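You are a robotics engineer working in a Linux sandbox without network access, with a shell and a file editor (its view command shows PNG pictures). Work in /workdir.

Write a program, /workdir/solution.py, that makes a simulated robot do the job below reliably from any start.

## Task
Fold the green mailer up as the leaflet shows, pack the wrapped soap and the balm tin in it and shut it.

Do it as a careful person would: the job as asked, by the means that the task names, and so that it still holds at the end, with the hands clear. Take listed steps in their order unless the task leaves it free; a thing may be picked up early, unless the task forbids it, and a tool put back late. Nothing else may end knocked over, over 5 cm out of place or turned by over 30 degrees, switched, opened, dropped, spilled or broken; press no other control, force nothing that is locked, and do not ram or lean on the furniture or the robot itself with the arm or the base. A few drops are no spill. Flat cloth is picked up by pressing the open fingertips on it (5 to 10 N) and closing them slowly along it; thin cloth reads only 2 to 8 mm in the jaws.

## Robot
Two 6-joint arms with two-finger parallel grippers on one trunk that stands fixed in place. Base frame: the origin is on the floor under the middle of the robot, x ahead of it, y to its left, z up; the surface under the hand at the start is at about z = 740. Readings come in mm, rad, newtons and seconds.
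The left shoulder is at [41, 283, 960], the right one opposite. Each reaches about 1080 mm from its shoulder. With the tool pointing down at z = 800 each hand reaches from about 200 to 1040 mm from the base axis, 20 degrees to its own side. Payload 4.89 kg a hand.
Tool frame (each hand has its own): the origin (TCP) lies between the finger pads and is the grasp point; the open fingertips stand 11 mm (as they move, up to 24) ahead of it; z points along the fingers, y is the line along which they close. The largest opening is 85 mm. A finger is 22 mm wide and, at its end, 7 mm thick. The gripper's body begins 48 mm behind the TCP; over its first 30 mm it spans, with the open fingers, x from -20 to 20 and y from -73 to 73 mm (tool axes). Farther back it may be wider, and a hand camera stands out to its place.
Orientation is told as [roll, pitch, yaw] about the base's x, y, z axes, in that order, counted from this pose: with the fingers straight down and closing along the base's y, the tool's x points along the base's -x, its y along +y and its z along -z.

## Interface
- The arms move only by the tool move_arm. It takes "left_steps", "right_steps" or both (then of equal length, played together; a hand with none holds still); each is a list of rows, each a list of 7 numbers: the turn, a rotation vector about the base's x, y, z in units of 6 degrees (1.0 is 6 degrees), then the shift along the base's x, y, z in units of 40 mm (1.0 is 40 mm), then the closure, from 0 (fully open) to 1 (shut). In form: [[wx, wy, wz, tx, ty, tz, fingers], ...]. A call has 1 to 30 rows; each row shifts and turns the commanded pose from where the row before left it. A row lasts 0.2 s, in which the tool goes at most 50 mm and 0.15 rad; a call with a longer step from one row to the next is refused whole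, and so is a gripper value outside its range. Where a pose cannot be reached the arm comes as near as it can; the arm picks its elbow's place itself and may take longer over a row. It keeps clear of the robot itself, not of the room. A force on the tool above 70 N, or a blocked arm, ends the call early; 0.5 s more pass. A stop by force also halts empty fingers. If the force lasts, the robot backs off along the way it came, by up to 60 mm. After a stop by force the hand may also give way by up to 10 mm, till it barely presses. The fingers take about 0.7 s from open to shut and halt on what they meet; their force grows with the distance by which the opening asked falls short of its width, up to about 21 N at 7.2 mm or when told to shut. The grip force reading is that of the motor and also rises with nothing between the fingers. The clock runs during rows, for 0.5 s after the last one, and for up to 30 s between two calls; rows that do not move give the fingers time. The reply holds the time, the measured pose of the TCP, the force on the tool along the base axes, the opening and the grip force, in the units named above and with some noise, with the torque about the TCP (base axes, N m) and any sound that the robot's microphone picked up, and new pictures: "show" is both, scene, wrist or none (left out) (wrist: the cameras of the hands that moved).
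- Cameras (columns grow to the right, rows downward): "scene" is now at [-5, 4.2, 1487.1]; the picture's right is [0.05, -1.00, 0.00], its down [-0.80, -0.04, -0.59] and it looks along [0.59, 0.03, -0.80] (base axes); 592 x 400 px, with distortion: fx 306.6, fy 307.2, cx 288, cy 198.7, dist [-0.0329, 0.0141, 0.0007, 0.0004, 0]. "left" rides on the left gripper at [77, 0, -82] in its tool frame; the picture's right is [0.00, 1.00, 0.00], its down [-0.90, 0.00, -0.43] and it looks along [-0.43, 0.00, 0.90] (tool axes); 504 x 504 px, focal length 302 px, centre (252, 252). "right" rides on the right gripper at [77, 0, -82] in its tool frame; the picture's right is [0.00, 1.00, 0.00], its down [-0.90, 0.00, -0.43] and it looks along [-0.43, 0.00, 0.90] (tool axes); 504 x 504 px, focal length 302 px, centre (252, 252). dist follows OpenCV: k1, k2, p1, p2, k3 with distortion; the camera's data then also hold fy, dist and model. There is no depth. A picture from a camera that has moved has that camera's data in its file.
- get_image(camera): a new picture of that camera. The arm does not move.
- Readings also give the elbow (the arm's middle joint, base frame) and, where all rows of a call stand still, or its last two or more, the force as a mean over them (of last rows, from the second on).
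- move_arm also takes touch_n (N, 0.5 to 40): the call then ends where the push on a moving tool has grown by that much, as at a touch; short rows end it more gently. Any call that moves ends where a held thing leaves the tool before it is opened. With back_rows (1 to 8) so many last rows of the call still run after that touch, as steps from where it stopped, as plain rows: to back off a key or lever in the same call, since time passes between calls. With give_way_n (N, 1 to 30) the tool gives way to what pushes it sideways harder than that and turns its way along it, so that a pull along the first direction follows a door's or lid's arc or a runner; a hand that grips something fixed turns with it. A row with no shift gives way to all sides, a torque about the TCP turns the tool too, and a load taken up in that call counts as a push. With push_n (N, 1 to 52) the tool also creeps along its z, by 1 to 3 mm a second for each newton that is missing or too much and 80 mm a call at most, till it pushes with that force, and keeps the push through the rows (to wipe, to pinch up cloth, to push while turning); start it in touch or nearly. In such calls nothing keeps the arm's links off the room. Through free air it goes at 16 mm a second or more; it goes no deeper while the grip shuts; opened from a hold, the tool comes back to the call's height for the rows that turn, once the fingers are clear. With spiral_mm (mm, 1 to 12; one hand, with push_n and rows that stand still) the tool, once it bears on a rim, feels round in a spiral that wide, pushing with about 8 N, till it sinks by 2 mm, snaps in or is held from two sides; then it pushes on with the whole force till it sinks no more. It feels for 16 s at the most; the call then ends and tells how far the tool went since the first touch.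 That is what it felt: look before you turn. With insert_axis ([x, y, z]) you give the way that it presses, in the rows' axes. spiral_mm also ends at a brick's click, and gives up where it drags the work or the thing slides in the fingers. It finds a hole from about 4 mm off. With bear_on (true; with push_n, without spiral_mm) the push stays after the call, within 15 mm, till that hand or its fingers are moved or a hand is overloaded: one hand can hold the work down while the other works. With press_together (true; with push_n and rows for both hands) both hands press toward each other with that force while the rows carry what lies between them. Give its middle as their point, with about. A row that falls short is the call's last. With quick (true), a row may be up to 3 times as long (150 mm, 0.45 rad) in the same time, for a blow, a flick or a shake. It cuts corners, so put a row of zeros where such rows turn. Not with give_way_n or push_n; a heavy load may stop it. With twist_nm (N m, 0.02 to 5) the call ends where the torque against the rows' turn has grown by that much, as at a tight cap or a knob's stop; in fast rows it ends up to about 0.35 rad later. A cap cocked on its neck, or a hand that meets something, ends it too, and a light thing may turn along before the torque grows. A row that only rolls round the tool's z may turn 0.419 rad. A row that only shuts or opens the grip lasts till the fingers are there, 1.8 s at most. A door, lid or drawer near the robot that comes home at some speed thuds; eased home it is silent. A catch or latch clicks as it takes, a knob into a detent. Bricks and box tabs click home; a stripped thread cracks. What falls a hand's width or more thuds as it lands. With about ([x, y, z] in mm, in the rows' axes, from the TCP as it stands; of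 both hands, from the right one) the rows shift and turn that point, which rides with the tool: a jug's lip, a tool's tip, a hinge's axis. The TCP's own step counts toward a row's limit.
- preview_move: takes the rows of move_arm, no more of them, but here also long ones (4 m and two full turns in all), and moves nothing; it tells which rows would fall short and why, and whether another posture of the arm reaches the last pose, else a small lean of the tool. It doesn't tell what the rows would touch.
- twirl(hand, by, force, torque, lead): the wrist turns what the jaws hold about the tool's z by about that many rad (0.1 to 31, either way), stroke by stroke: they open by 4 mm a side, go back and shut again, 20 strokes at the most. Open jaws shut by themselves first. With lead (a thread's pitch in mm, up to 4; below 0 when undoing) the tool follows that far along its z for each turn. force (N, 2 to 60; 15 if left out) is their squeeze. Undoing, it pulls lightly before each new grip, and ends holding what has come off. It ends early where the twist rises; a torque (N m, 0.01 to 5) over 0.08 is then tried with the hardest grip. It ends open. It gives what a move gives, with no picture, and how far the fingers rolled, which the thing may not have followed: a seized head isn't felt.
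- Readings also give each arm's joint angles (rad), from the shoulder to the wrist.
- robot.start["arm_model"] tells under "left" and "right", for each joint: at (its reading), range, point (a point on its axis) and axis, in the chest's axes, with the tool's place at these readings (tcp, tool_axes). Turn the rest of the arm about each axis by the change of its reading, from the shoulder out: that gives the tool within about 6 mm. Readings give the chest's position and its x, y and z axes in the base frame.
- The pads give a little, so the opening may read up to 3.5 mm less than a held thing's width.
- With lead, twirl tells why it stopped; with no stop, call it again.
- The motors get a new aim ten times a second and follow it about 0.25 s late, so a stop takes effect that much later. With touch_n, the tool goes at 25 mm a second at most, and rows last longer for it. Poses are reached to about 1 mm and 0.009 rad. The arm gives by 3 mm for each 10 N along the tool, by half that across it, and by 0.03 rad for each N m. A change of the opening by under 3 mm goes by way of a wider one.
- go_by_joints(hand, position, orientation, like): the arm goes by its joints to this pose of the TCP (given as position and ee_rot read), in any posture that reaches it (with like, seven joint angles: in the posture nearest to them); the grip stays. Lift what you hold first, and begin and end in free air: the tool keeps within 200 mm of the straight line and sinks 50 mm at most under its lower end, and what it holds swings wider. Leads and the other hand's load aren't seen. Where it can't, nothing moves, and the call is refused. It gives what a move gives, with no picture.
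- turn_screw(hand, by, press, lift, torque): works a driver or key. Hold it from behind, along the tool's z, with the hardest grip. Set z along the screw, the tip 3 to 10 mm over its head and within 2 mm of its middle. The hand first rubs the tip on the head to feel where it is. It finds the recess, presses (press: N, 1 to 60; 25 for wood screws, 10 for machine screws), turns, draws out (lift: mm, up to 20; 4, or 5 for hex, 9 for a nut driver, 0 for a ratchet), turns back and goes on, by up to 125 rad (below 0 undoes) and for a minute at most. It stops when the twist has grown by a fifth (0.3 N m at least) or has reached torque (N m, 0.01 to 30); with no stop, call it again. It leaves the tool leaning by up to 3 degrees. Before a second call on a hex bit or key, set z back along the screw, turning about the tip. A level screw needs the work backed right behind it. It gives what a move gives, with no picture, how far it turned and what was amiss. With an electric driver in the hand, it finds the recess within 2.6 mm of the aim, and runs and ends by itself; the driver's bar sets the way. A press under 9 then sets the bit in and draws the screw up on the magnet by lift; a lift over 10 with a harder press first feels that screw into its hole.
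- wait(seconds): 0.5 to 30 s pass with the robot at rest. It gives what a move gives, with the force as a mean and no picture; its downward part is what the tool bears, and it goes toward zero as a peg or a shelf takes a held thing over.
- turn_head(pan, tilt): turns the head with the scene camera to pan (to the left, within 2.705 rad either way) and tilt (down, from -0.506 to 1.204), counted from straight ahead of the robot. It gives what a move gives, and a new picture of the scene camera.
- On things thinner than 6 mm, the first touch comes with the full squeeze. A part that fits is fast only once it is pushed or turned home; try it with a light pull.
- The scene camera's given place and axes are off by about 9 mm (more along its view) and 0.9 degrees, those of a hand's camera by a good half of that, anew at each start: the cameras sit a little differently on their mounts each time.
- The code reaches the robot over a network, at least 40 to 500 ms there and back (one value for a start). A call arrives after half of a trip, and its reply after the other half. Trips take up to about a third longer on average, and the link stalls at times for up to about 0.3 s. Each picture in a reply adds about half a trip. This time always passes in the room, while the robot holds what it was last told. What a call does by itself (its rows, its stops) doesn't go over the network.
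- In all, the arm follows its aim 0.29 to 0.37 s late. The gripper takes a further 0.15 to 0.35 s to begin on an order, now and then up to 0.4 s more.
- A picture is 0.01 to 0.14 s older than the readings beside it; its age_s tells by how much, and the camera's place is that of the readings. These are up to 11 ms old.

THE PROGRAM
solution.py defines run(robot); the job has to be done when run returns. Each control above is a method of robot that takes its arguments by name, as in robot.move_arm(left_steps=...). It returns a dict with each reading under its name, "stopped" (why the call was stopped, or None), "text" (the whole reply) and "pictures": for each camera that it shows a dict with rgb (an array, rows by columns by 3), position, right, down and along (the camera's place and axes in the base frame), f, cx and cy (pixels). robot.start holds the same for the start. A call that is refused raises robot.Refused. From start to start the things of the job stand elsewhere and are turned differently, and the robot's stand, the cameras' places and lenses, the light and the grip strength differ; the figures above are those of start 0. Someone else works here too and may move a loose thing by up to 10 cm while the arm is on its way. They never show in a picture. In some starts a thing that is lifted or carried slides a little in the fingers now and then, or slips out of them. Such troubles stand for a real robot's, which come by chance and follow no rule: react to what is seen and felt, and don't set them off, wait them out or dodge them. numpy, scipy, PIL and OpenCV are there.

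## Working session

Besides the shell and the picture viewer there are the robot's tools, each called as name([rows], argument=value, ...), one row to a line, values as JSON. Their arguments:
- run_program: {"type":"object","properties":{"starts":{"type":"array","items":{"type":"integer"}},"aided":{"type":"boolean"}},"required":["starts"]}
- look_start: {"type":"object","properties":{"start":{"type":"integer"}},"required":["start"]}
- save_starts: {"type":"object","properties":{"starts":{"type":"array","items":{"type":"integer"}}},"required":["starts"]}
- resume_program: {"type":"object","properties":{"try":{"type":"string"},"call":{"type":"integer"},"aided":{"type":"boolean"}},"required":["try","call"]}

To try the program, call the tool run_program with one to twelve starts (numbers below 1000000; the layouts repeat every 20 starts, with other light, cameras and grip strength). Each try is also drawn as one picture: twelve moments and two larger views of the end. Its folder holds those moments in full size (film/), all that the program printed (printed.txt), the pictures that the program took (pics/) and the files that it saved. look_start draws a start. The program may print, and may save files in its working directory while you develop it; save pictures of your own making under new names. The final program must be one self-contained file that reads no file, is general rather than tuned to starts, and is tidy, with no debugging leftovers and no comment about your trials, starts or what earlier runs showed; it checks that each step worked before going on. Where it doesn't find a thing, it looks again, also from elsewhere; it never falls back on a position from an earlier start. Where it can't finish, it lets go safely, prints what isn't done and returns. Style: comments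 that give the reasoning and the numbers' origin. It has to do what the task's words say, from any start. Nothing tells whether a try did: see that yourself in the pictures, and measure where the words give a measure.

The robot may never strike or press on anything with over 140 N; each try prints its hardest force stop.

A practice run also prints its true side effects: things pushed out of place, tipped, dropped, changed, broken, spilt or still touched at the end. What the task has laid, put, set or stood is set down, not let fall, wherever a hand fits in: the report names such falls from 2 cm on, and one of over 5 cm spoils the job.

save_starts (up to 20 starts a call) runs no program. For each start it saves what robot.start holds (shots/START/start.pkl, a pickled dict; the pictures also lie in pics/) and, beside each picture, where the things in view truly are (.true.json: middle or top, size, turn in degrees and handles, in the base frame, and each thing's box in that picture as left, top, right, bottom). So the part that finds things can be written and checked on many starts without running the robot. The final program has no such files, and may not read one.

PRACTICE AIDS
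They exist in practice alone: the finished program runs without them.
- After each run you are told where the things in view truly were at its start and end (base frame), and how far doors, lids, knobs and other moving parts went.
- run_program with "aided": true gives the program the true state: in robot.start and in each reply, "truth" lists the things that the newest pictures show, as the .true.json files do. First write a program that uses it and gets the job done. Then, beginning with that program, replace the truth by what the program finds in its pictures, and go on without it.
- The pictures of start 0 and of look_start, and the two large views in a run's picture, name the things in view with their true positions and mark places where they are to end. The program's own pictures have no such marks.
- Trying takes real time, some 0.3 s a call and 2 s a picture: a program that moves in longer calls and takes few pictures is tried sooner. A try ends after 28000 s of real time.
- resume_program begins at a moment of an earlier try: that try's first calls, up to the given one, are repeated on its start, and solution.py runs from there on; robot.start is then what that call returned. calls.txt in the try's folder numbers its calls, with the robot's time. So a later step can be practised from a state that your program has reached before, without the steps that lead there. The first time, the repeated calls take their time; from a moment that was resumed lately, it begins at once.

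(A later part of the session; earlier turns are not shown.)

```bash
cd /workdir; cat dev/src/b_vision.py
```

```text
# ---------------------------------------------------------------- seeing

class Picture:
    """A camera's picture, sorted into card and table.

    mount is how the camera sits off its given place: a shift and a rotation vector in its own axes.
    """

    def __init__(self, camera, data, mount):
        self.camera, self.data, self.mount = camera, data, mount
        self.position = np.asarray(data['position'], float)
        self.axes = np.array([data['right'], data['down'], data['along']], float)
        rgb = cv2.GaussianBlur(np.asarray(data['rgb'], np.float32), (0, 0), 0.7)
        self.greenness = rgb[..., 1] - rgb[..., 0]
        # tone holds log green/red, log green/blue and log green, each less the table's own, which takes
        # out the camera's colour cast and exposure.  The first is 0.68 on card and 0.2 on grey things.
        red, green, blue = np.moveaxis(np.log(rgb + 4.0), 2, 0)
        self.tone = np.dstack([green - red, green - blue, green])
        brown = (self.tone[..., 0] < -0.17) & (self.tone[..., 1] > 0.2) & (rgb[..., 0] > 50)
        self.tone -= np.median(self.tone[brown], 0) if brown.mean() > 0.03 else np.float32((-0.29, 0.37, 4.4))
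        self.card = (self.tone[..., 0] > 0.44) & (self.tone[..., 2] > -1.3)
        self.table = (self.tone[..., 0] < 0.13) & (np.abs(self.tone[..., 1]) < 0.16) & (self.tone[..., 2] > -0.9)

    def project(self, points, mount=None):
        """Column and row of points in the base frame."""
        mount = self.mount if mount is None else mount
        local = ((points - self.position) @ self.axes.T - mount[:3]) @ rotation(mount[3:])
        depth = np.maximum(local[..., 2], 5.0)
        x, y = local[..., 0] / depth, local[..., 1] / depth
        k1, k2, p1, p2, k3 = self.data.get('dist', np.zeros(5))
        r2 = np.minimum(x * x + y * y, 4.0)
        radial = 1 + r2 * (k1 + r2 * (k2 + r2 * k3))
        column = (x * radial + 2 * p1 * x * y + p2 * (r2 + 2 * x * x)) * self.data['f'] + self.data['cx']
        row = (y * radial + p1 * (r2 + 2 * y * y) + 2 * p2 * x * y) * self.data.get('fy', self.data['f'])
        return np.stack([column, row + self.data['cy']], -1) - 0.5      # cx, cy count from the picture's corner

    def from_above(self, layer, xs, ys, z):
        """A layer of the picture on the level grid xs by ys at height z."""
        grid = np.stack(np.meshgrid(xs, ys, [z], indexing='ij'), -1)[:, :, 0]
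        return cv2.remap(np.float32(layer), np.float32(self.project(grid)), None, cv2.INTER_LINEAR)

    def silhouette(self, places):
        mask = np.zeros(self.card.shape, np.uint8)
        for name, (axes, shift) in places.items():
            corners = self.project(PANELS[name].corners @ axes.T + shift)
            cv2.fillPoly(mask, [np.int32(np.round(corners * 8))], 1, shift=3)
        return mask


def sample(layer, pixels, order=0):
    return map_coordinates(np.float32(layer), [pixels[..., 1], pixels[..., 0]], order=order)


def rim_points(places, eye):
    """The outlines' points on the faces toward the eye (cut edges are brown), and their directions."""
    points, along, outward = [], [], []
    for name, (axes, shift) in places.items():
        panel = PANELS[name]
        face = np.sign((eye - shift) @ axes[:, 2]) * CARD / 2
        points.append(panel.rim @ axes.T + shift + face * axes[:, 2])
        along.append(panel.along @ axes.T)
        outward.append(panel.outward @ axes.T)
    return np.vstack(points), np.vstack(along), np.vstack(outward)


def match_edges(picture, places, reach):
    """Look across the expected silhouette, up to reach pixels, for where card gives way to table.

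    Card that ends at anything else is only hidden by it.  Gives which rim points were matched, the
    pixels found and the directions in which they were sought.
    """
    points, along, outward = rim_points(places, picture.position)
    pixels = picture.project(points)
    tangent, spread = picture.project(points + along) - pixels, picture.project(points + outward) - pixels
    normal = tangent[:, ::-1] * (1, -1) / (np.linalg.norm(tangent, axis=1, keepdims=True) + 1e-9)
    normal *= np.sign(np.sum(normal * spread, 1, keepdims=True))
    mask = picture.silhouette(places)
    open_edge = sample(mask, pixels + 3 * normal) + sample(mask, pixels + 7 * normal) == 0
    offsets = np.arange(-reach - 5, reach + 6)
    line = pixels[:, None] + offsets[:, None] * normal[:, None]
    card, table, green = (np.lib.stride_tricks.sliding_window_view(sample(layer, line, order), 11, 1)
                          for layer, order in ((picture.card, 0), (picture.table, 0), (picture.greenness, 1)))
    inside, outside = green[..., 1:3].mean(2), green[..., 8:10].mean(2)
    share = (green[..., 3:8] - outside[..., None]) / np.maximum(inside - outside, 1.0)[..., None]
    fine = share.sum(2) - 2.5                                # the edge's place within the window
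    valid = card[..., :3].all(2) & table[..., 8:].all(2) & (np.abs(fine) < 0.75)
    distance = np.where(valid, offsets[5:-5] + fine, np.inf)
    distance = distance[np.arange(len(pixels)), np.abs(distance).argmin(1)]
    found = np.flatnonzero(open_edge & np.isfinite(distance))
    return found, pixels[found] + distance[found, None] * normal[found], normal[found]


def fit(pictures, frame, folds, calibrate=False):
    """Fit the mailer's place and the angles of its bent creases to its silhouette.

    With calibrate the cameras' mounts are fitted too, in place.  Gives the frame, the folds and how
    many rim points lie within 1.5 pixels of an edge.
    """
    names = list(folds)
    mounts = {p.camera: p.mount for p in pictures} if calibrate else {}
    guess = np.r_[frame.origin[:2], frame.yaw, [folds[n] for n in names], np.zeros(6 * len(mounts))]
    # How far each is expected to be off; the mounts' 5 mm and 0.5 degrees are the robot's data.
    slack = np.r_[6.0, 6.0, 3.0, [4.0] * len(names), ([5.0] * 3 + [0.5] * 3) * len(mounts)]

    def unpack(values):
        fitted = dict(zip(mounts, values[3 + len(names):].reshape(-1, 6)))
        return Frame(*values[:2], frame.origin[2], values[2]), dict(zip(names, values[3:])), fitted

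    def misses(values):
        where, bent, fitted = unpack(values)
        places = placed(where, bent)
        parts = []
        for picture, (found, pixels, normal) in zip(pictures, matches):
            expected = picture.project(rim_points(places, picture.position)[0][found], fitted.get(picture.camera))
            parts.append(np.sum((expected - pixels) * normal, 1))
        return np.concatenate(parts)

    def costs(values):
        miss = misses(values)                                # Cauchy's loss, so that false edges count little
        return np.r_[np.sign(miss) * scale * np.sqrt(np.log1p((miss / scale) ** 2)), (values - guess) / slack]

    values = guess
    for reach, scale in ((45, 20.0), (30, 10.0), (20, 6.0), (12, 3.0), (6, 1.2), (3, 0.7))[0 if calibrate else 2:]:
        matches = [match_edges(p, placed(*unpack(values)[:2]), reach) for p in pictures]
        values = least_squares(costs, values, x_scale=slack, max_nfev=12, ftol=1e-4).x
        for camera, mount in unpack(values)[2].items():
            mounts[camera][:] = mount
    return *unpack(values)[:2], int(np.sum(np.abs(misses(values)) < 1.5))


def likeliest_fold(pictures, frame, folds, name):
    """The rough angle of one crease, sought over its whole range: where silhouette and colours disagree least.

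    Each degree off the expected angle costs as much as 3 wrong pixels, which noise does not reach.
    """
    def cost(angle):
        places = placed(frame, {**folds, name: angle})
        wrong = sum(np.sum(np.where(p.silhouette(places), p.table, p.card)) for p in pictures)
        return wrong + 3.0 * abs(angle - folds[name])
    return min([folds[name], *np.arange(0.0, 121.0, 6.0)], key=cost)


# The part of the room in which things are sought, on a 4 mm grid: all that the hands can reach.
XS, YS = np.arange(160.0, 1100.0, 4.0), np.arange(-800.0, 800.0, 4.0)


def cell(point):
    return np.abs(XS - point[0]).argmin(), np.abs(YS - point[1]).argmin()


def drawn(frame, outlines=None):
    """The cells that the flat blank covers, or that other outlines in its frame do."""
    mask = np.zeros((len(XS), len(YS)), np.uint8)
    for corners in outlines or [panel.corners for panel in PANELS.values()]:
        cv2.fillPoly(mask, [np.int32(np.round((frame.to_base(corners)[:, 1::-1] - (YS[0], XS[0])) / 4.0))], 1)
    return mask > 0


def blank_patch(picture, z):
    """The cells of the largest green patch; the leaflet's drawings are much smaller."""
    green = np.uint8(picture.from_above(picture.card, XS, YS, z) > 0.5)
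    labels = cv2.connectedComponents(cv2.morphologyEx(green, cv2.MORPH_CLOSE, np.ones((3, 3), np.uint8)))[1]
    return labels == 1 + np.bincount(labels.ravel(), minlength=2)[1:].argmax()


def find_blank(picture, z):
    """The flat blank's frame, or None: its outline is laid on the green patch's middle and turned to fit."""
    def middle(mask):
        return np.array([XS[rows].mean(), YS[columns].mean(), 0.0])

    patch = blank_patch(picture, z)
    if not patch.any():
        return None
    offset, seen = middle(drawn(Frame(600, 0, 0, 0))) - (600, 0, 0), middle(patch)
    frames = [Frame(*(seen - rotation((0, 0, yaw)) @ offset)[:2], z, yaw) for yaw in range(0, 360, 3)]
    overlap = [np.sum(mask & patch) / np.sum(mask | patch) for mask in map(drawn, frames)]
    return fit([picture], frames[np.argmax(overlap)], {})[0] if max(overlap) > 0.78 else None


def find_table(picture, z):
    """The free table top as a mask on the grid, and the x of its front edge, which runs square to the robot.

    Gaps under 100 mm (the things, glare) are filled in; the leaflet is wider and stays out.
    """
    bare = picture.from_above(picture.table & (picture.tone[..., 0] < 0.1), XS, YS, z) > 0.5
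    bare = cv2.morphologyEx(np.uint8(bare), cv2.MORPH_OPEN, np.ones((5, 15), np.uint8))
    rows = np.flatnonzero(bare[:, np.abs(YS) < 450].mean(1) > 0.2)
    if not len(rows):
        raise Failed('the table was not seen')
    top = bare | blank_patch(picture, z)
    top[:rows[0]] = 0
    top = cv2.morphologyEx(np.pad(top, 25), cv2.MORPH_CLOSE, np.ones((25, 25), np.uint8))[25:-25, 25:-25]
    return top > 0, XS[rows[0]]


def clearance(blocked):
    """For each cell of the grid, the distance to the nearest blocked one."""
    return 4.0 * cv2.distanceTransform(np.uint8(~blocked), cv2.DIST_L2, 5)


def find_thing(picture, thing, z, near=None, within=140.0):
    """The x, y and turn of a thing that lies on a surface at height z, or None.

    Its top is twice as bright as table or card, so it lies where its colour is and where the
    brightness falls off all round its outline.
    """
    low, high = ((XS[0], YS[0]), (XS[-1], YS[-1])) if near is None else (near[:2] - within - 50, near[:2] + within + 50)
    grain = 2.0 if near is None else 1.0
    xs, ys = np.arange(low[0], high[0], grain), np.arange(low[1], high[1], grain)
    tone = picture.from_above(picture.tone, xs, ys, z + thing.height)
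    tinted = np.linalg.norm(tone[..., :2] - thing.tint, axis=2) < 0.17
    stride = round(4 / grain)
    solid = cv2.blur(np.float32(tinted), (8 * stride + 1,) * 2)[::stride, ::stride] > 0.7
    centres = np.argwhere(solid) * 4.0 + low
    if near is not None:
        centres = centres[np.linalg.norm(centres - near[:2], axis=1) < within]
    if not len(centres):
        return None
    rim, outward = thing.rim()

    def best(centres, turns, band, enough):
        found = []
        for turn in [0.0] if thing.round else turns:
            axes = rotation((0, 0, turn))[:2, :2]
            inside, outside = (sample(tone[..., 2].T, (centres[:, None] + (rim + s * outward) @ axes.T - low) / grain, 1)
                               for s in (-band, band))
            score = np.clip((inside - outside) / enough, -0.5, 1.0).mean(1)
            found.append((score.max(), *centres[score.argmax()], turn))
        return max(found)

    score, x, y, turn = best(centres, np.arange(0.0, 180.0, 6.0), 5.0, 0.35)
    if score < 0.72:
        return None
    around = np.mgrid[-5:5.1:0.5, -5:5.1:0.5].reshape(2, -1).T
    return np.array(best(around + (x, y), turn + np.arange(-9.0, 9.5), 2.0, 2.0)[1:])
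```

```bash
cd /workdir; cat dev/src/c_arms.py; cat dev/dbg.py; cat dev/build.sh dev/logs.sh dev/local.py dev/sub.py
```

```text
# ---------------------------------------------------------------- moving

class Arms:
    """Moves the hands through poses in the base frame and keeps the robot's latest reply."""

    def __init__(self, robot):
        self.robot = robot
        self.reply = robot.start
        self.clicks = 0
        self.aim = {side: self.measured(side, float(np.clip(self.opening(side), 0, 85))) for side in HANDS}

    def opening(self, side):
        return self.reply[HANDS[side] + '_opening']

    def force(self, side):
        return np.array(self.reply.get(HANDS[side] + '_mean force', self.reply[HANDS[side] + '_ft_force']))

    def measured(self, side, gap):
        axes = Rotation.from_euler('xyz', self.reply[HANDS[side] + '_ee_rot']).as_matrix() @ DOWN
        back = -axes[:, 2]
        lean = back[:2] / max(np.hypot(*back[:2]), 1e-9) * np.degrees(np.arccos(np.clip(back[2], -1, 1)))
        spin = tool_axes(pose(0, 0, 0, 0, lean)).T @ axes
        tip = self.reply[HANDS[side] + '_position'] - back * finger_reach(gap)
        return pose(*tip, -np.degrees(np.arctan2(spin[1, 0], spin[0, 0])), lean, gap)

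    def take(self, reply):
        self.reply = reply
        self.clicks += str(reply.get('heard')).count('click')

    def wait(self, seconds):
        self.take(self.robot.wait(seconds=seconds))

    @staticmethod
    def track(start, poses, step):
        """One pose a row, the fingertips step apart, and within a row's limits of 50 mm and 8.6 degrees."""
        track = []
        for goal in poses:
            angle = abs(goal[3] - start[3]) + np.linalg.norm(goal[4:6] - start[4:6])
            way = max(np.linalg.norm(goal[:3] - start[:3]) / step, np.linalg.norm(tcp(goal) - tcp(start)) / 44.0)
            count = int(np.ceil(max(way, angle / 8.2, 1.0)))
            track += [start + (goal - start) * k / count for k in range(1, count + 1)]
            start = goal
        return track

    def row(self, side, goal):
        last, self.aim[side] = self.aim[side], goal
        turn = Rotation.from_matrix(tool_axes(goal) @ tool_axes(last).T).as_rotvec(degrees=True)
        return [float(v) for v in (*turn / 6.0, *(tcp(goal) - tcp(last)) / 40.0, np.clip(1 - goal[6] / 85.0, 0, 1))]

    def play(self, paths, step, rest, **options):
        """Play the paths together.  Gives why that ended early, if it did, and the poses still to go."""
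        tracks = {side: self.track(self.aim[side], poses, step) for side, poses in paths.items()}
        count = max(map(len, tracks.values())) + rest
        tracks = {side: tracks.get(side, [self.aim[side]]) for side in HANDS}
        tracks = {side: track + [track[-1]] * (count - len(track)) for side, track in tracks.items()}
        for first in range(0, count, 30):
            rows = {HANDS[side] + '_steps': [self.row(side, p) for p in tracks[side][first:first + 30]]
                    for side in paths}
            self.take(self.robot.move_arm(**rows, **options))
            why = self.reply['stopped']
            # After a stop, both hands count on from where they are; so does a hand that fell short.
            halted = [side for side, hand in HANDS.items() if why or hand + ' hand out of reach' in self.reply['text']]
            if halted:
                row = re.search(r'row (\d+)', why or '')
                last = min(first + (int(row.group(1)) if row else 30), count) - 1
                for side in halted:
                    self.aim[side] = self.measured(side, tracks[side][last][6])
                return why or 'a pose was out of reach', {side: track[last:] for side, track in tracks.items()}
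        return None, None

    def move(self, paths, step=40.0, rest=0):
        """Move along the paths at step mm a row (0.2 s), then stand still for rest rows.

        Card that slides between open jaws counts as a lost load and stops the call; the move goes on.
        """
        for _ in range(8):
            why, paths = self.play(paths, step, rest)
            if not why:
                return
            if 'left the tool' not in why and 'out of reach' not in why:
                break
            rest = 0
        raise Failed('a move was cut short: ' + why)

    def touch(self, side, goal, newtons):
        """Go slowly toward the goal; tells whether something stopped the hand on the way."""
        return bool(self.play({side: [goal]}, 4.0, 0, touch_n=newtons)[0])


# ---- debugging aids (never in the final program)
import sys, pickle, time, traceback
np.set_printoptions(suppress=True, precision=1, linewidth=200)
SHORT={'front wall':'F','back wall':'B','lid':'L','tuck flap':'T','left front ear':'lfe','right front ear':'rfe','left back ear':'lbe','right back ear':'rbe',
 'left outer wall':'lo','left wall top':'lt','left inner wall':'li','right outer wall':'ro','right wall top':'rt','right inner wall':'ri','left lid wing':'lw','right lid wing':'rw'}
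MINE={{'front wall':'front','back wall':'back','tuck flap':'flap'}.get(k,k.replace('wall top','ridge').replace('lid wing','wing')):v for k,v in SHORT.items()}
_log=open('log.txt','w')
def log(*a): print(*a,file=_log,flush=True)
def truth(r): return {SHORT.get(t['name'][13:],t['name']):t for t in r.get('truth') or []}
ii=lambda v,f='%.0f':','.join(f%x for x in v).replace('-0,','0,')
FIX=False
class Counted:
    """Logs each call with the step that made it, and keeps the job's state at each call for resuming."""
    def __init__(s,robot): s.r=robot; s.n=0; s.seen={}; s.job=None; s.T={}; s.states={}; s.fits=[]
    def __getattr__(s,k):
        if k.startswith('__') or k=='r': raise AttributeError(k)
        v=getattr(s.r,k)
        if k not in ('move_arm','wait','get_image','turn_head','go_by_joints'): return v
        def call(**kw):
            r=v(**kw); s.n+=1; job=s.job; T=s.T=truth(r)
            if k in ('move_arm','wait'):
                fr=[f for f in traceback.extract_stack() if hasattr(Job,f.name) and f.name not in ('go','run')]
                A=job.arms; A.reply=r; f=job.box or Frame(0,0,0,0); m=T.get('green mailer')
                ch={k:T[k]['now'] for k in SHORT.values() if k in T and abs(T[k]['now']-s.seen.get(k,0))>1.5}; s.seen.update(ch)
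                o=f"#{s.n} t{r['clock']:.0f} {fr[-1].name if fr else ''}: "+' '.join(f"{HANDS[h][0].upper()}f[{ii(A.force(h)@f.axes)}]" for h in HANDS if np.linalg.norm(A.force(h))>1.7)
                if m and job.box:
                    e=np.r_[f.from_base(m['centre'])-(0,0,1),wrapped(m['yaw']-f.yaw),m['tilt']]
                    if np.abs(e).max()>1.5: o+=f" box[{ii(e)}]"
                o+=' '+' '.join(f'{k}={v:.0f}' for k,v in ch.items())
                for h in HANDS:
                    e=A.measured(h,A.aim[h][6])-A.aim[h]; e[6]=A.opening(h)-A.aim[h][6]
                    if HANDS[h]+'_steps' in kw and ((np.linalg.norm(A.force(h))<2 and np.abs(e[:6]).max()>5) or abs(e[6])>2.5): o+=f' AIM{HANDS[h][0]}[{ii(e)}]'
                if type(s.r).__name__=='Mock':
                    M=s.r; o+='  | '+' '.join(f'{k}:{v:.0f}' for k,v in M.touch.items() if '_' in k or 'soap' in k or 'tin' in k)+' '+' '.join(f'!{k}:{v:.0f}' for k,v in sorted(M.near.items(),key=lambda x:x[1])[:3]); M.touch={}; M.near={}
                log(o)
                for l in r['text'].split('\n'):
                    if not l.startswith(('left_','right_','left j','right j','chest','head','clock','taken')) and l.strip(): log('  !!',l[:130].replace('; the commanded pose is now the measured one',''))
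            s.states[s.n]=dict(aim={h:a.tolist() for h,a in job.arms.aim.items()},table=float(job.table),box=job.box and [*job.box.origin.tolist(),float(job.box.yaw)],
                folds={k:float(v) for k,v in job.folds.items()},mounts={k:v.tolist() for k,v in job.mounts.items()},places={t.name:p.tolist() for t,p in job.places.items()})
            return r
        return call
_fit=fit
def fit(pictures,frame,folds,calibrate=False):
    t=time.process_time(); box,out,n=_fit(pictures,frame,folds,calibrate); c=DBG; T=c.T; m=T.get('green mailer')
    o=f'  FIT{len(c.fits)} n={n} moved[{ii(frame.from_base(box.origin)[:2],"%.1f")};{wrapped(box.yaw-frame.yaw):.1f}]'
    if m: e=np.r_[box.from_base(m['centre'])[:2],wrapped(m['yaw']-box.yaw)]; o+=f' err[{ii(e,"%.1f")}]'
    o+=' '+' '.join(f"{MINE[k]}={v:.0f}"+(f"({T[MINE[k]]['now']:.0f})" if MINE[k] in T and abs(T[MINE[k]]['now']-v)>3 else '') for k,v in out.items())
    if calibrate: o+=f' table {box.origin[2]:.1f} '+' '.join(f'{k}[{ii(v,"%.1f")}]' for k,v in c.job.mounts.items())
    log(o,f'{time.process_time()-t:.1f}s')
    c.fits.append(dict(call=c.n,pics=[(p.camera,{**p.data,'rgb':cv2.imencode('.png',p.data['rgb'])[1]},p.mount.copy()) for p in pictures],frame=[*frame.origin,frame.yaw],folds=dict(folds),truth=T,calibrate=calibrate,out=([*box.origin,box.yaw],out,n)))
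    if FIX and m and len(pictures)>1 and not calibrate:
        if np.abs(e).max()>2.5: log('  FIXED pose'); box=Frame(*m['centre'][:2],box.origin[2],m['yaw'])
        out={k:T[MINE[k]]['now'] if MINE[k] in T else v for k,v in out.items()}; n=max(n,100)
    return box,out,n
_find_thing=find_thing
def find_thing(picture,thing,z,near=None,*a):
    r=_find_thing(picture,thing,z,near,*a); t=DBG.T.get(thing.name)
    log(f'  {thing.name} by {picture.camera}: {r}'+(f" true {t['centre']} {t['yaw']} tilt {t['tilt']}" if t else ''))
    return r
def make(robot,state=None):
    global DBG
    DBG=Counted(robot); job=DBG.job=Job(DBG)
    if state:
        DBG.n=state['n']; job.arms.aim={h:np.array(a) for h,a in state['aim'].items()}; job.table=state['table']; job.box=state['box'] and Frame(*state['box']); job.folds=state['folds']
        job.mounts={k:np.array(v) for k,v in state['mounts'].items()}; job.places={t:np.array(state['places'][t.name]) for t in (SOAP,TIN) if t.name in state['places']}
    return job
def guarded(robot,work,state=None):
    job=make(robot,state)
    try: work(job); log('DONE')
    except Exception: log(traceback.format_exc()[-600:])
    pickle.dump(dict(states=DBG.states,fits=DBG.fits),open('dump.pkl','wb'))


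cd /workdir; cat dev/src/[a-d]_*.py dev/dbg.py - > solution.py; python3 -m py_compile solution.py; date
cd /workdir; date; n=$(ls runs | tail -1 | cut -d_ -f1); for d in runs/${n}_*; do echo "== $d"; cat $d/log.txt | tail -${1:-100}; tail -3 $d/printed.txt; done
"""usage: local.py from_state to_state step step ...   (steps are python expressions on job; from '-' or '-(args of Mock)')"""
import sys,pickle,os,time,glob
os.chdir('/workdir/dev'); sys.path.insert(0,'.')
import mock
src=''.join(open(f).read() for f in sorted(glob.glob('src/[a-d]_*.py'))+['dbg.py']).replace("open('log.txt','w')","__import__('sys').stdout")
open('/tmp/all.py','w').write(src); exec(compile(src,'/tmp/all.py','exec'))
a,b=sys.argv[1:3]; t0=time.time()
if a[0]=='-': job=make(mock.Mock(*eval(a[1:] or '()'),render=True))
else: job=pickle.load(open(f'/tmp/st_{a}.pkl','rb')); DBG=job.robot
M=job.robot.r; M.film=[]
try:
    for e in sys.argv[3:]: exec(e)
finally:
    if M.film: M.film=M.film[-16:]; M.save('/tmp/a.png')
M.film=[]; DBG.fits=[]; pickle.dump(job,open(f'/tmp/st_{b}.pkl','wb')); print('real %.0f s'%(time.time()-t0))
"""replace (or append) the methods given on stdin in a file: sub.py file"""
import sys,re
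path=sys.argv[1]; s=open(path).read(); new=sys.stdin.read()
for m in re.finditer(r'(?ms)^    def (\w+)\(.*?(?=^    def |\Z)',new):
    body=m.group(0).rstrip()+'\n\n'
    o=re.search(r'(?ms)^    def %s\(.*?(?=^    def |^    @|^    # |^\S|\Z)'%m.group(1),s)
    s=s[:o.start()]+body+s[o.end():] if o else s.rstrip()+'\n\n'+body
open(path,'w').write(s)
```

```bash
cd /workdir; sed -n 1,300p dev/src/d_job.py
```

```text
# ---------------------------------------------------------------- the job

# Poses from which the right hand's camera looks at the mailer between its open fingers.
FRONT_VIEW = pose(60, -100, 115, 0, (10, -5), 85)
FLAP_VIEW = pose(130, 245, 110, 90, (0, 0), 85)
SIDE_VIEW = pose(185, 0, 110, 90, (10, 0), 85)
BOX_VIEW = pose(85, -60, 140, 0, (0, -33), 85)
INSIDE_VIEW = pose(10, -62, 120, 90, (0, -15), 85)

# Where the hands come low over the table while they fold: beside the side walls and behind the flap.
ELBOW_ROOM = [[(-320, -160, 0), (320, -160, 0), (320, 120, 0), (-320, 120, 0)],
              [(-120, 0, 0), (120, 0, 0), (120, 345, 0), (-120, 345, 0)]]
SHOULDERS = {LEFT: np.array([60.0, 420.0]), RIGHT: np.array([60.0, -420.0])}     # the arms' first axes


class Job:
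    def __init__(self, robot):
        self.robot = robot
        self.arms = Arms(robot)
        self.mounts = {camera: np.zeros(6) for camera in ('scene', *HANDS.values())}
        self.table = TABLE
        self.box = None                   # the mailer's Frame
        self.folds = {}                   # the angle of each crease that has been bent
        self.places = {}                  # where each thing was last seen

    # ------------------------------------------------------------ moving and looking

    def go(self, side, poses, step=40.0, rest=0):
        """Move a hand through poses in the mailer's frame.  They are mirrored for the left hand."""
        self.arms.move({side: [self.box.pose_to_base(mirrored(p, side)) for p in poses]}, step, rest)

    def at(self, side):
        """Where a hand is, in the terms of go."""
        return mirrored(self.box.pose_from_base(self.arms.measured(side, self.arms.aim[side][6])), side)

    def withdraw(self, *sides):
        """Take hands up over the leaflet's height of 265 mm and aside, out of the head camera's view of the work."""
        paths = {}
        for side in sides:
            up = self.arms.aim[side].copy()
            up[2] = max(up[2], self.table + 200)
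            paths[side] = [up, pose(560, -50 - 370 * side, self.table + 300, gap=85)]
        self.arms.move(paths, rest=1)

    def picture(self, camera):
        return Picture(camera, self.robot.get_image(camera=camera)['pictures'][camera], self.mounts[camera])

    def look(self, side, view, expected=None):
        """Find the mailer anew from a view, and with it the creases that are expected at new angles."""
        expected = expected or {}
        pictures = []
        for shift in (pose(0, 0, 0), pose(30, -15, 70)):
            self.go(side, [view + shift], rest=2)
            pictures += [self.picture(HANDS[side]), self.picture('scene')]
            folds = {**self.folds, **expected}
            for name in expected:
                folds[name] = likeliest_fold(pictures, self.box, folds, name)
            box, folds, support = fit(pictures, self.box, folds)
            if support >= 40:
                self.box, self.folds = box, folds
                return
        raise Failed('the mailer was not seen where it should be')

    def attempt(self, step, side, view, expected, least):
        """Do a folding step, up to three times, till its creases are seen to stand at least so far."""
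        for _ in range(3):
            step()
            self.look(side, view, expected)
            if all(self.folds[name] >= least for name in expected):
                return
        raise Failed('would not fold: ' + ', '.join(expected))

    # ------------------------------------------------------------ getting ready

    def survey(self):
        """Find the flat blank with the head camera, the hands out of the way; gives the picture."""
        self.withdraw(LEFT, RIGHT)
        for pan, tilt in ((-0.08, 0.95), (0.3, 0.85), (-0.4, 0.85)):
            self.robot.turn_head(pan=pan, tilt=tilt)
            picture = self.picture('scene')
            self.box = find_blank(picture, self.table)
            if self.box:
                return picture
        raise Failed('the flat mailer was not found')

    def calibrate(self):
        """Measure the table's height and how the cameras sit, with the blank as the target.

        A mount's error turns with the hand and the blank does not, so views at opposite turns tell
        the two apart; a low view tells a camera's tilt from its shift.
        """
        for _ in range(3):
            pictures = [self.survey()]
            for side in (LEFT, RIGHT):
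                away = self.box.to_base(HUB)[:2] - SHOULDERS[side]
                x, y = SHOULDERS[side] + away * min(1.0, 790.0 / np.linalg.norm(away))
                for height, turn in ((255, 85), (255, -85), (130, 0)):
                    self.arms.move({side: [pose(x, y, self.table + height, turn * side, gap=85)]}, rest=3)
                    pictures.append(self.picture(HANDS[side]))
                if side == LEFT:
                    self.withdraw(LEFT)
            self.feel_table()
            box = Frame(*self.box.origin[:2], self.table, self.box.yaw)
            box = fit(pictures, box, {}, calibrate=True)[0]
            if all(len(match_edges(picture, placed(box, {}), 1)[0]) >= 20 for picture in pictures):
                return
            for mount in self.mounts.values():               # the blank was moved between the pictures
                mount[:] = 0.0
        raise Failed('the cameras do not agree on where the mailer lies')

    def feel_table(self):
        above = pose(*self.box.origin[:2], TABLE + 14)
        self.arms.move({RIGHT: [raised(above, 40), above]}, 20, rest=2)
        if not self.arms.touch(RIGHT, raised(above, -26), 4.0):
            raise Failed('the table was not felt')
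        self.table = self.arms.aim[RIGHT][2] - CARD
        self.arms.move({RIGHT: [raised(above, 40)]})

    def slide_path(self, goal):
        """The blank's frames on its way: forward and aside, off the leaflet, then back, then round its hub."""
        start, end = self.box.to_base(HUB), goal.to_base(HUB)
        corner = np.array([min(start[0], end[0]), end[1], end[2]])
        stations = [(hub, 0.0) for hub in (*np.linspace(start, corner, 8), *np.linspace(corner, end, 4)[1:])]
        stations += [(end, by) for by in np.linspace(0, wrapped(goal.yaw - self.box.yaw), 13)[1:]]
        return [(Frame(*(hub - rotation((0, 0, self.box.yaw + by)) @ HUB), self.box.yaw + by), by)
                for hub, by in stations]

    def arrange(self):
        """Lay the blank where both hands can work on it, its lid away, with the things clear of it."""
        goal = None
        for _ in range(9):
            picture = self.survey()
            top, edge = find_table(picture, self.table)
            goal = goal or self.work_place(top, edge)
            there = np.linalg.norm(self.box.origin - goal.origin) < 12 and abs(self.box.yaw - goal.yaw) < 5
            path = self.slide_path(goal)
            swept = drawn(goal, ELBOW_ROOM) | np.any([drawn(frame) for frame, _ in path], 0)
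            for thing in (TIN, SOAP):
                self.places[thing] = self.search(thing, picture)
            in_the_way = [thing for thing in (TIN, SOAP) if clearance(swept)[cell(self.places[thing])] < 45]
            for thing in in_the_way:
                self.set_aside(thing, (clearance(swept) > 65) & (clearance(~top) > 85))
            if not in_the_way:
                if there:
                    return
                self.slide_blank(path)
        raise Failed('the blank could not be laid ready')

    def work_place(self, top, edge):
        """The frame to fold in.

        The finger that lifts the front wall needs 150 mm of table before the floor's middle, and the
        wrists need x over 470 to clear the trunk.  To the right of the middle, the right hand reaches
        behind the flap, and the blank can turn clear of the leaflet.
        """
        x = max(edge + 152.0, 480.0)
        room = clearance(~top & (XS[:, None] > x))
        y = max(np.arange(-130.0, -250.0, -10.0), key=lambda y: min(room[cell((x + HUB[1], y))], SWEEP + 30))
        return Frame(x, y, self.table, -90.0)

    def slide_blank(self, path):
        """The open fingertips, pressed 4 mm (13 N) on its floor, grip the card better than the table does."""
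        half = path[-1][1] / 2
        poses = [pose(*frame.origin[:2], self.table + CARD - 4, by - half, gap=85) for frame, by in path]
        self.arms.move({RIGHT: [raised(poses[0], 150), raised(poses[0], 16)]})
        self.arms.move({RIGHT: [poses[0]]}, 6)
        self.arms.move({RIGHT: poses[1:]}, 20, rest=1)
        self.arms.move({RIGHT: [raised(poses[-1], 30)]}, 10)

    # ------------------------------------------------------------ the soap and the tin

    def search(self, thing, picture=None):
        """Find a thing anywhere on the table with the head camera, looking round if need be."""
        place = find_thing(picture, thing, self.table) if picture else None
        for pan in (0.45, -0.55, -0.08):
            if place is not None:
                return place
            self.withdraw(LEFT, RIGHT)
            self.robot.turn_head(pan=pan, tilt=0.95)
            place = find_thing(self.picture('scene'), thing, self.table)
            self.robot.turn_head(pan=-0.08, tilt=0.95)
        if place is None:
            raise Failed(f'the {thing.name} was not found')
        return place

    def grip_pose(self, thing, place, gap):
        """The jaws across the thing's width, leaning 20 degrees as they must under the open lid's flap."""
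        turn = 0.0 if thing.round else wrapped(place[2], 180.0)
        return pose(place[0], place[1], self.table + 6.5, turn, ray(-20, turn), gap) + pose(*ray(2, turn), 0)

    def holds(self, side, thing):
        return thing.width - 6 < self.arms.opening(side) < thing.width + 4

    def pick(self, thing):
        """Grip a thing on the table, by a last look from close by; gives the hand that has it."""
        for _ in range(7):
            place = self.places[thing]
            side = LEFT if place[1] > self.box.origin[1] else RIGHT
            above = raised(self.grip_pose(thing, place, 85), 90)
            self.arms.move({side: [raised(above, 60), above]}, rest=2)
            seen = find_thing(self.picture(HANDS[side]), thing, self.table, place)
            self.places[thing] = self.search(thing) if seen is None else seen
            if seen is None or np.linalg.norm(seen[:2] - place[:2]) > 30:
                continue
            grip = self.grip_pose(thing, seen, 85)
            self.arms.move({side: [raised(grip, 26)]}, 25)
            if not self.arms.touch(side, grip, 8.0):
                self.arms.move({side: [with_gap(grip, thing.width - 9)]}, rest=3)
                if self.holds(side, thing):
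                    return side
            self.arms.move({side: [raised(grip, 8)]}, rest=2)
            self.arms.move({side: [raised(grip, 90)]})
        raise Failed(f'the {thing.name} could not be gripped')

    def carry(self, side, thing, poses):
        """Carry a thing through the poses, feel it down at the last and let go; tells whether it got there."""
        poses = [with_gap(p, thing.width - 9) for p in poses]
        why = self.arms.play({side: [*poses[:-1], raised(poses[-1], 14)]}, 25.0, 0)[0]
        kept = self.holds(side, thing)
        if why and kept and 'left the tool' not in why:
            raise Failed('a move was cut short: ' + why)
        if kept:
            self.arms.touch(side, raised(poses[-1], -1.5), 4.0)
        self.arms.move({side: [with_gap(raised(self.arms.aim[side], 1), thing.width + 8)]}, rest=2)
        return kept

    def set_aside(self, thing, free):
        """Move a thing to the nearest free spot that its hand reaches, with room for the jaws beside the other."""
        other = self.places[TIN if thing is SOAP else SOAP]
        side = LEFT if self.places[thing][1] > self.box.origin[1] else RIGHT
        rows, columns = np.nonzero(free)
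        spots = np.c_[XS[rows], YS[columns]]
        spots = spots[(np.linalg.norm(spots - other[:2], axis=1) > 130) & (spots[:, 0] > 400)
                      & (np.linalg.norm(spots - SHOULDERS[side], axis=1) < 800)]
        if not len(spots):
            raise Failed(f'there is no room to set the {thing.name} aside')
        spot = spots[np.linalg.norm(spots - self.places[thing][:2], axis=1).argmin()]
        side = self.pick(thing)
        down = self.grip_pose(thing, np.r_[spot, 0.0], 0)
        self.carry(side, thing, [raised(self.arms.aim[side], 16), raised(down, 16), down])
        self.withdraw(side)

    def pack(self, thing, spot):
        """Lay a thing in the box at a spot of its floor, clear of where the wings and the flap come down.

        The open hand fits between the side walls only within 20 mm of the middle, so the thing is set
        down there and then slid.
        """
        side = LEFT if spot[0] < 0 else RIGHT
        inside = None
        for _ in range(7):
            if inside is None:
                side = self.pick(thing)
                x = np.clip(spot[0] * side, -20, 20)
                way = [pose(165, -12, 84, 0, (0, -20)), pose(x, -12, 84, 0, (0, -20)),
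                       pose(x, -8, 60, 0, (0, -20)), pose(x, spot[1] + 2, 6.5 + CARD, 0, (0, -20))]
                way = [self.box.pose_to_base(mirrored(p, side)) for p in way]
                lifted = raised(self.arms.aim[side], 30)
                self.carry(side, thing, [lifted, raised((lifted + way[0]) / 2, 10), *way])
                here = self.at(side)
                self.go(side, [pose(here[0], -10, max(here[2], 70), here[3], here[4:6], here[6])], 20)
                self.go(side, [self.at(side) + pose(0, -40, 35)])
            self.look(side, INSIDE_VIEW)
            inside = find_thing(self.picture(HANDS[side]), thing, self.table + CARD, self.box.origin, 75.0)
            if inside is None:
                self.go(side, [pose(200, -80, 150, gap=85)])
                self.places[thing] = self.search(thing)
                continue
            x, y, _ = self.box.from_base((*inside[:2], 0))
            turn = 0.0 if thing.round else wrapped(inside[2] - self.box.yaw - 90.0, 180.0)
            if np.hypot(x - spot[0], y - spot[1]) < 6 and abs(turn) < 12:
                self.go(side, [pose(200, -80, 150)])
                return
            start, end = (mirrored(pose(*p, CARD + thing.height + 1, t, ray(18, t - 90)), side)
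                          for p, t in (((x, y), turn / 2), (spot, -turn / 2)))
            self.go(side, [start + pose(0, -45, 80), raised(start, 45), raised(start, 12)], 25)
            self.go(side, [start, end], 4, rest=1)
            self.go(side, [raised(end, 45), end + pose(0, -45, 80)], 15)
        raise Failed(f'the {thing.name} could not be laid in the box')

    # ------------------------------------------------------------ holding the mailer

    def press(self, side, touch, depth=11.0):
        """Hold the mailer down: the arm gives, so aiming 11 mm too deep presses with about 25 N."""
        self.go(side, [raised(touch, 12)])
        self.go(side, [raised(touch, -depth)], 8)
        if self.arms.force(side)[2] < 6:
            raise Failed('the holding hand does not bear on the mailer')

    def hold_floor(self, side):
        touch = touching((40, 0, CARD / 2), (0, 0, 1), 90, (18, -4))
        self.go(side, [touch + pose(25, -12, 90)])
        self.press(side, touch)

    def leave_floor(self, side):
        self.go(side, [self.at(side) + pose(25, -12, 90), pose(185, -20, 110, 90, (10, 0))])

    def hold_wall(self, side):
        """Pinch a finished side wall near its front and bear down a little, which also keeps the box from turning."""
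        def astride(y, z, gap):
```

```bash
cd /workdir; sed -n 300,600p dev/src/d_job.py
```

```text
        def astride(y, z, gap):
            return pose(88.2, y, z, 0, (0, -32), gap)
        if self.at(side)[2] < 30:                            # still astride it from locking
            self.go(side, [astride(15, 15, 14), astride(-25, 42, 20)], 8)
        else:
            self.go(side, [astride(-60, 95, 30)], rest=1)
            self.go(side, [astride(-25, 42, 30)], 15)
        self.go(side, [astride(-25, 42, 0)], rest=2)
        self.go(side, [astride(-25, 36, 0)], 3)
        if not 3 < self.arms.opening(side) < 11:
            raise Failed('the side wall is not between the jaws')

    def leave_wall(self, side):
        here = raised(self.at(side), 1)
        self.go(side, [here, with_gap(here, 24)], 6, rest=2)
        self.go(side, [with_gap(here, 24) + pose(0, -30, 85 - here[2])], 20)

    # ------------------------------------------------------------ leaflet 2: front and back wall

    def lift_edge(self, side, crease, outward, width, turn, angle):
        """Bend a flat panel up far enough for a finger to get under it.

        No finger fits under card that lies on the table.  So the side of the pad is pushed 3.5 mm
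        into the panel's free edge, at table level, and takes it up by friction round the crease.
        """
        crease, outward = np.array(crease, float), np.array(outward, float)

        def at(reach, z):
            return pose(*(crease + outward * (reach + 11.0)), z + 0.4, turn, -2.0 * outward)
        self.go(side, [at(width + 7, 55), at(width + 7, 20)])
        self.go(side, [at(width + 7, 0), at(width + 4, -1.5), at(width - 3.5, -1.5)], 6, rest=1)
        self.go(side, [at((width - 3.5) * cos(a), (width - 2) * sin(a) - 1.0) for a in range(5, angle + 1, 10)], 14)
        self.go(side, [at(*ray(width + 8, angle - 6)), at(width + 8, width + 8)])

    def loosen_ends(self):
        """Lift the front wall and the tuck flap off the table, with the holder in line with the push."""
        self.look(RIGHT, FRONT_VIEW + pose(70, 0, 40))
        touch = touching((0, 25, CARD / 2), (0, 0, 1), 90, (25, 0))
        self.go(LEFT, [touch + pose(40, 0, 90)])
        self.press(LEFT, touch)
        self.look(RIGHT, FRONT_VIEW)
        self.attempt(lambda: self.lift_edge(RIGHT, (30, -56), (0, -1), 63, 0, 55),
                     RIGHT, FRONT_VIEW, {'front': 22}, 15)
        self.go(RIGHT, [pose(170, -100, 80), pose(170, 240, 80)])
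        self.attempt(lambda: self.lift_edge(RIGHT, (20, 229.5), (0, 1), 59, 0, 65),
                     RIGHT, FLAP_VIEW, {'flap': 26}, 15)
        self.go(LEFT, [raised(self.at(LEFT), 15)])
        self.press(LEFT, touching((140, 0, CARD / 2), (0, 0, 1), 90, (30, 0)))
        self.look(RIGHT, FLAP_VIEW)

    def pull_up_back(self):
        """Stand the tuck flap up with one finger, pinch it and swing lid and back wall up as one."""
        def jaws(far_finger, gap, lean=0.0):
            return pose(-20, *(far_finger - ray(gap / 2, -lean)), 90, (0, lean), gap)

        def on_flap(wall, lid=6):
            flap = max(88, wall * 0.75 + 52)
            return jaws((56, 0.75) + ray(64.2, wall) + ray(109.3, wall + lid) + ray(35, flap), 0, min(0, 90 - flap))
        self.go(RIGHT, [jaws((290, 55), 50)], rest=1)
        scoop = [(289, 13), *((229.5, -20) + ray(59, a) for a in (35, 48, 60, 70)), (234.5, 36)]
        self.go(RIGHT, [jaws(point, 50) for point in scoop], 10)
        self.go(RIGHT, [on_flap(0, 0)], 5, rest=3)
        self.go(RIGHT, [on_flap(a) for a in np.linspace(0, 108, 10)], 30, rest=5)
        self.go(RIGHT, [on_flap(a) for a in (96, 84, 72, 60)], 30)       # to where it will spring back
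        self.go(RIGHT, [with_gap(on_flap(60), 50)], rest=2)
        self.go(RIGHT, [raised(with_gap(on_flap(60), 50), 45), pose(-20, 210, 235, 90)])

    def crease_back(self):
        """Push the raised lid forward from behind, slide down to the back wall and press that to 160 degrees."""
        def on_face(wall, along):
            return touching((-20, *((56, 0.75) + ray(along, wall))), (0, *ray(1, wall - 90)), 90, (0, 10))
        self.go(RIGHT, [pose(-20, 230, 125, 90)])
        self.go(RIGHT, [pose(-20, 150, 135, 90, (0, 5)), on_face(90, 150), on_face(105, 150), on_face(120, 145),
                        on_face(130, 110), on_face(136, 55)], 25)
        self.go(RIGHT, [on_face(162, 52)], 4, rest=15)
        self.go(RIGHT, [pose(-20, 40, 62, 90, (0, 15)), pose(20, 120, 70, 90, (10, 15)),
                        pose(220, 190, 90, 90, (10, 0))], 30)

    def fold_back(self):
        if self.folds.get('back', 0) < 35:
            self.go(RIGHT, [FLAP_VIEW])
            self.pull_up_back()
        else:
            self.go(RIGHT, [pose(220, 230, 125, 90)])
        self.crease_back()

    def fold_front(self):
        """Get the fingertips under the lifted front wall and push it over to 160 degrees."""
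        lean = (0, -30)

        def on_wall(a):
            return touching((-32, -56 - 50 * cos(a), 0.75 + 50 * sin(a)), (0, -sin(a), -cos(a)), 0, lean)
        self.go(RIGHT, [pose(170, -130, 80, 30), pose(30, -140, 40, 0, lean), pose(-32, -136, 9, 0, lean)])
        self.go(RIGHT, [pose(-32, y, z, 0, lean) for y, z in ((-118, 9), (-92, 32), (-66, 42))]
                + [on_wall(a) for a in (115, 135, 162)], 12, rest=15)
        self.go(RIGHT, [on_wall(115), pose(-32, -75, 50, 0, lean), pose(40, -110, 90, 0, (0, -20))], 30)

    def raise_long_walls(self):
        self.loosen_ends()
        # Pressed that far, a wall bends its ears back a little on the side panels.
        self.folds.update({f'{hand} back ear': -20 for hand in HANDS.values()})
        self.attempt(self.fold_back, RIGHT, SIDE_VIEW, {'back': 90}, 75)
        self.folds.update({f'{hand} front ear': -11 for hand in HANDS.values()})
        self.attempt(self.fold_front, RIGHT, FRONT_VIEW, {'front': 87}, 75)

    # ------------------------------------------------------------ leaflet 3: the ears

    def fold_ears(self, side):
        """Sweep each ear in at its foot, where the push hardly tips its wall, and hold it at 168 degrees."""
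        for end in (1, -1):
            def on_ear(a, lean, z=12):
                point = (88.4 + 38 * cos(a), end * (56 - 38 * sin(a)), z)
                return touching(point, (sin(a), end * cos(a), 0), 0, lean)
            inside = (25, -20 if end > 0 else 0)             # at the back, lean away from the lid
            self.go(side, [pose(185, end * 60, 60, 0, (45, 0)), pose(170, end * 90, 40, 0, (45, 0)),
                           pose(128, end * 92, 20, 0, (45, 0))])
            self.go(side, [on_ear(0, (45, 0), 18), on_ear(30, (45, 0), 15), on_ear(60, (45, -10)),
                           on_ear(90, (40, -20)), *(on_ear(a, inside) for a in (115, 140, 168))], 15, rest=12)
            self.go(side, [*(on_ear(a, inside) for a in (140, 115, 85)), pose(170, end * 15, 30, 0, (45, -5))], 30)

    def turn_in_ears(self):
        self.go(LEFT, [raised(self.at(LEFT), 20), pose(200, 0, 80, 90, (20, 0))])
        for side in (LEFT, RIGHT):
            self.hold_floor(-side)
            self.look(side, SIDE_VIEW)
            ears = {f'{HANDS[side]} {end} ear': 90 for end in ('back', 'front')}
            self.attempt(lambda: self.fold_ears(side), side, SIDE_VIEW, ears, 70)
            if side == LEFT:
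                self.leave_floor(RIGHT)
        self.right_long_walls()

    def right_long_walls(self):
        """Work on the ears leaves both long walls leaning out; they stay where they are pushed."""
        lean = (30, 5)
        self.go(RIGHT, [pose(200, 105, 100, 0, lean), pose(112, 105, 105, 0, lean)])
        self.go(RIGHT, [pose(112, 58, 105, 0, lean)], 12, rest=3)
        self.go(RIGHT, [pose(112, 85, 105, 0, lean), pose(190, 85, 130, 0, lean)])
        lean = (30, -25)
        self.go(RIGHT, [pose(190, -100, 100, 0, lean), pose(50, -95, 45, 0, lean)])
        self.go(RIGHT, [touching((50, -52.5, 45), (0, -1, 0), 0, lean)], 10, rest=3)
        self.go(RIGHT, [pose(50, -95, 45, 0, lean), pose(190, -90, 90, 0, lean)])
        self.folds.update(front=88, back=88)

    # ------------------------------------------------------------ leaflet 4 and 5: the side walls

    def raise_outer_wall(self, side):
        """From under the lifted inner wall, push the side upright; it springs back to about 40 degrees."""
        def on_inner(outer, inner, lean):
            x, z = (90.7, 0.75) + ray(69, outer) + ray(36, outer + inner)
            normal_x, normal_z = ray(1, outer + inner - 90)
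            return touching((x, 0, z), (normal_x, 0, normal_z), 0, (lean, -outer / 12))
        self.go(side, [pose(245, 0, 60, 30, (25, 0)), pose(245, 0, 35, 0, (35, 0)), pose(232, 0, 7, 0, (45, 0))])
        self.go(side, [pose(205, 0, 12, 0, (45, 0)), on_inner(0, 52, 45), on_inner(15, 55, 45), on_inner(30, 55, 45),
                       on_inner(45, 55, 40), on_inner(60, 58, 35), on_inner(72, 62, 30), on_inner(82, 68, 25)],
                12, rest=5)
        self.go(side, [on_inner(60, 45, 35), pose(185, 0, 75, 0, (40, -5))], 30)

    def roll_in(self, side):
        """With the jaws astride the side, one finger stands the outer wall up and the other curls the inner one in."""
        def astride(inner, outer, y=0, lean=-13):
            span = np.subtract(inner, outer)
            x, z = np.add(inner, outer) / 2
            return pose(x, y, z, 0, (np.degrees(np.arctan2(span[1], -span[0])), lean), np.hypot(*span))
        self.go(side, [astride((190, 94), (230, 58))])
        self.go(side, [astride((135, 94), (175, 58)), astride((95, 99), (135, 60)), astride((70, 97), (108, 56)),
                       astride((55, 88), (92.5, 54))], 10)
        self.go(side, [astride((52, 70), (92.5, 54)), astride((58, 50), (92.5, 46), 5, -22)], 6)
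        self.go(side, [astride((70, 37), (92.5, 37), 10, -32), astride((82.5, 28), (92.5, 28), 15, -32)], 3)

    def lock(self, side):
        """Press the ridge flat with the palm till both tabs click, which takes about 45 N.

        The 6.5 mm wall is pinched only lightly: that keeps the tabs over their slots, while a full
        pinch would take the load off the ridge.  Leaning 32 degrees keeps the fingertips off the floor.
        """
        self.arms.clicks = 0
        z = -4.0
        for gap in (5.5, 5.5, 0, 10, 0, 5.5, 0, 10, 0):
            self.go(side, [pose(88.2, 15, z, 0, (0, -32), gap)], 3, rest=5)
            if self.arms.clicks >= 2:
                self.folds.update({f'{HANDS[side]} {part}': 90 for part in ('outer wall', 'ridge', 'inner wall')})
                return
            z -= np.clip((50 - self.arms.force(side)[2]) / 3.0, -3, 3)
        raise Failed(f'the tabs of the {HANDS[side]} wall did not click')

    def close_sides(self):
        for side in (RIGHT, LEFT):
            self.look(side, SIDE_VIEW)
            self.attempt(lambda: self.lift_edge(side, (159.7, 0), (1, 0), 62, 90, 65),
                         side, SIDE_VIEW, {HANDS[side] + ' inner wall': 24}, 15)
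            self.raise_outer_wall(side)
            self.roll_in(side)
            self.lock(side)
            if side == RIGHT:
                self.hold_wall(RIGHT)
                self.leave_floor(LEFT)
        for side in (LEFT, RIGHT):
            self.leave_wall(side)
            self.look(side, BOX_VIEW)
            self.go(side, [pose(220, -60, 150, gap=85)])

    # ------------------------------------------------------------ leaflet 6 and 7: the lid

    def fold_wing(self, side):
        """Sweep a wing round from behind, low on the lid, and hold it at 170 degrees; it then stays at 95."""
        upright = 56 + 112 * cos(self.folds['back'])

        def on_wing(a, lean, reach=42):
            hinge = upright + np.interp(a, (0, 30, 90, 150), (0, -10, -4, 6))      # the lid gives to the push
            return touching((82.5 + reach * cos(a), hinge - reach * sin(a), 112), (sin(a), cos(a), 0), 0, lean)
        self.go(side, [pose(180, -20, 140, 0, (40, -10)), pose(180, 20, 130, 0, (55, 0)),
                       pose(175, 100, 115, 0, (55, 0)), pose(126, 100, 112, 0, (55, 0))])
        self.go(side, [on_wing(0, (55, 5)), on_wing(30, (55, 0)), on_wing(60, (50, -15)), on_wing(90, (42, -30)),
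                       on_wing(115, (30, -42)), on_wing(140, (20, -50)), on_wing(170, (12, -52))], 12, rest=12)
        self.go(side, [on_wing(140, (20, -50), 50), pose(70, -15, 118, 0, (25, -45))], 25)

    def fold_wings(self):
        self.look(RIGHT, BOX_VIEW + pose(30, 0, 0))
        self.hold_wall(LEFT)
        for side in (RIGHT, LEFT):
            self.look(side, BOX_VIEW)
            self.attempt(lambda: self.fold_wing(side), side, BOX_VIEW, {HANDS[side] + ' wing': 95}, 83)
            if side == RIGHT:
                self.hold_wall(RIGHT)
                self.leave_wall(LEFT)

    def tuck_lid(self):
        """The near fingertip sticks to the flap and steers it inside the front wall; the far one presses the lid down."""
        hinge, gap = np.array([55.0, 65.0]), 50.0

        def jaws(near_finger, lean):
            return pose(20, *(near_finger + ray(gap / 2, -lean)), 90, (0, lean), gap)

        def on_flap(lid, flap, lean):
            edge = 7.0 if lid + flap + lean < 90 else 0.0    # the tip rolls from its outer edge to its inner
            point = hinge + ray(109.3, 90 + lid) + ray(41 + edge, 90 + lid + flap) + ray(CARD / 2, lid + flap)
            return jaws(point + ray(edge, -lean), lean)

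        def on_lid(lid, lean):
            return jaws(hinge + ray(62, 90 + lid) + ray(CARD / 2, lid) - ray(gap, -lean), lean)
        way = [on_flap(*a) for a in ((0, 45, 12), (15, 62, 10), (28, 85, 0), (40, 105, -18), (50, 113, -33),
                                     (62, 113, -26))]
        self.go(RIGHT, [pose(150, -20, 200, 45, (20, -15)), pose(120, 70, 235, 90, (10, 5), gap),
                        way[0] + pose(0, 50, 0)])
        self.go(RIGHT, way, 8)
        self.go(RIGHT, [on_lid(70, -14), on_lid(80, 0), on_lid(91, 8)], 4, rest=20)
        self.go(RIGHT, [raised(on_lid(91, 8), 60), pose(110, -40, 190, 45, (0, -20), gap)], 20)

    def shut(self):
        # The holder presses on the left wall's outer edge, where the wing passes it by.
        touch = pose(97, -18, 68.5, 90, (13, -32))
        self.go(LEFT, [touch + pose(25, -40, 40), touch + pose(8, 0, 20)])
        self.press(LEFT, touch, 9)
        self.leave_wall(RIGHT)
        self.look(RIGHT, BOX_VIEW)
        self.attempt(self.tuck_lid, RIGHT, BOX_VIEW, {'lid': 90, 'flap': 88}, 78)
        self.go(LEFT, [self.at(LEFT) + pose(3, 0, 12), touch + pose(40, -20, 60)], 10)

    def run(self):
        self.calibrate()
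        self.arrange()
        self.raise_long_walls()
        self.turn_in_ears()
        self.close_sides()
        self.pack(TIN, (41, 14))
        self.pack(SOAP, (-20, 2))
        self.fold_wings()
        self.shut()
        self.withdraw(LEFT, RIGHT)
```

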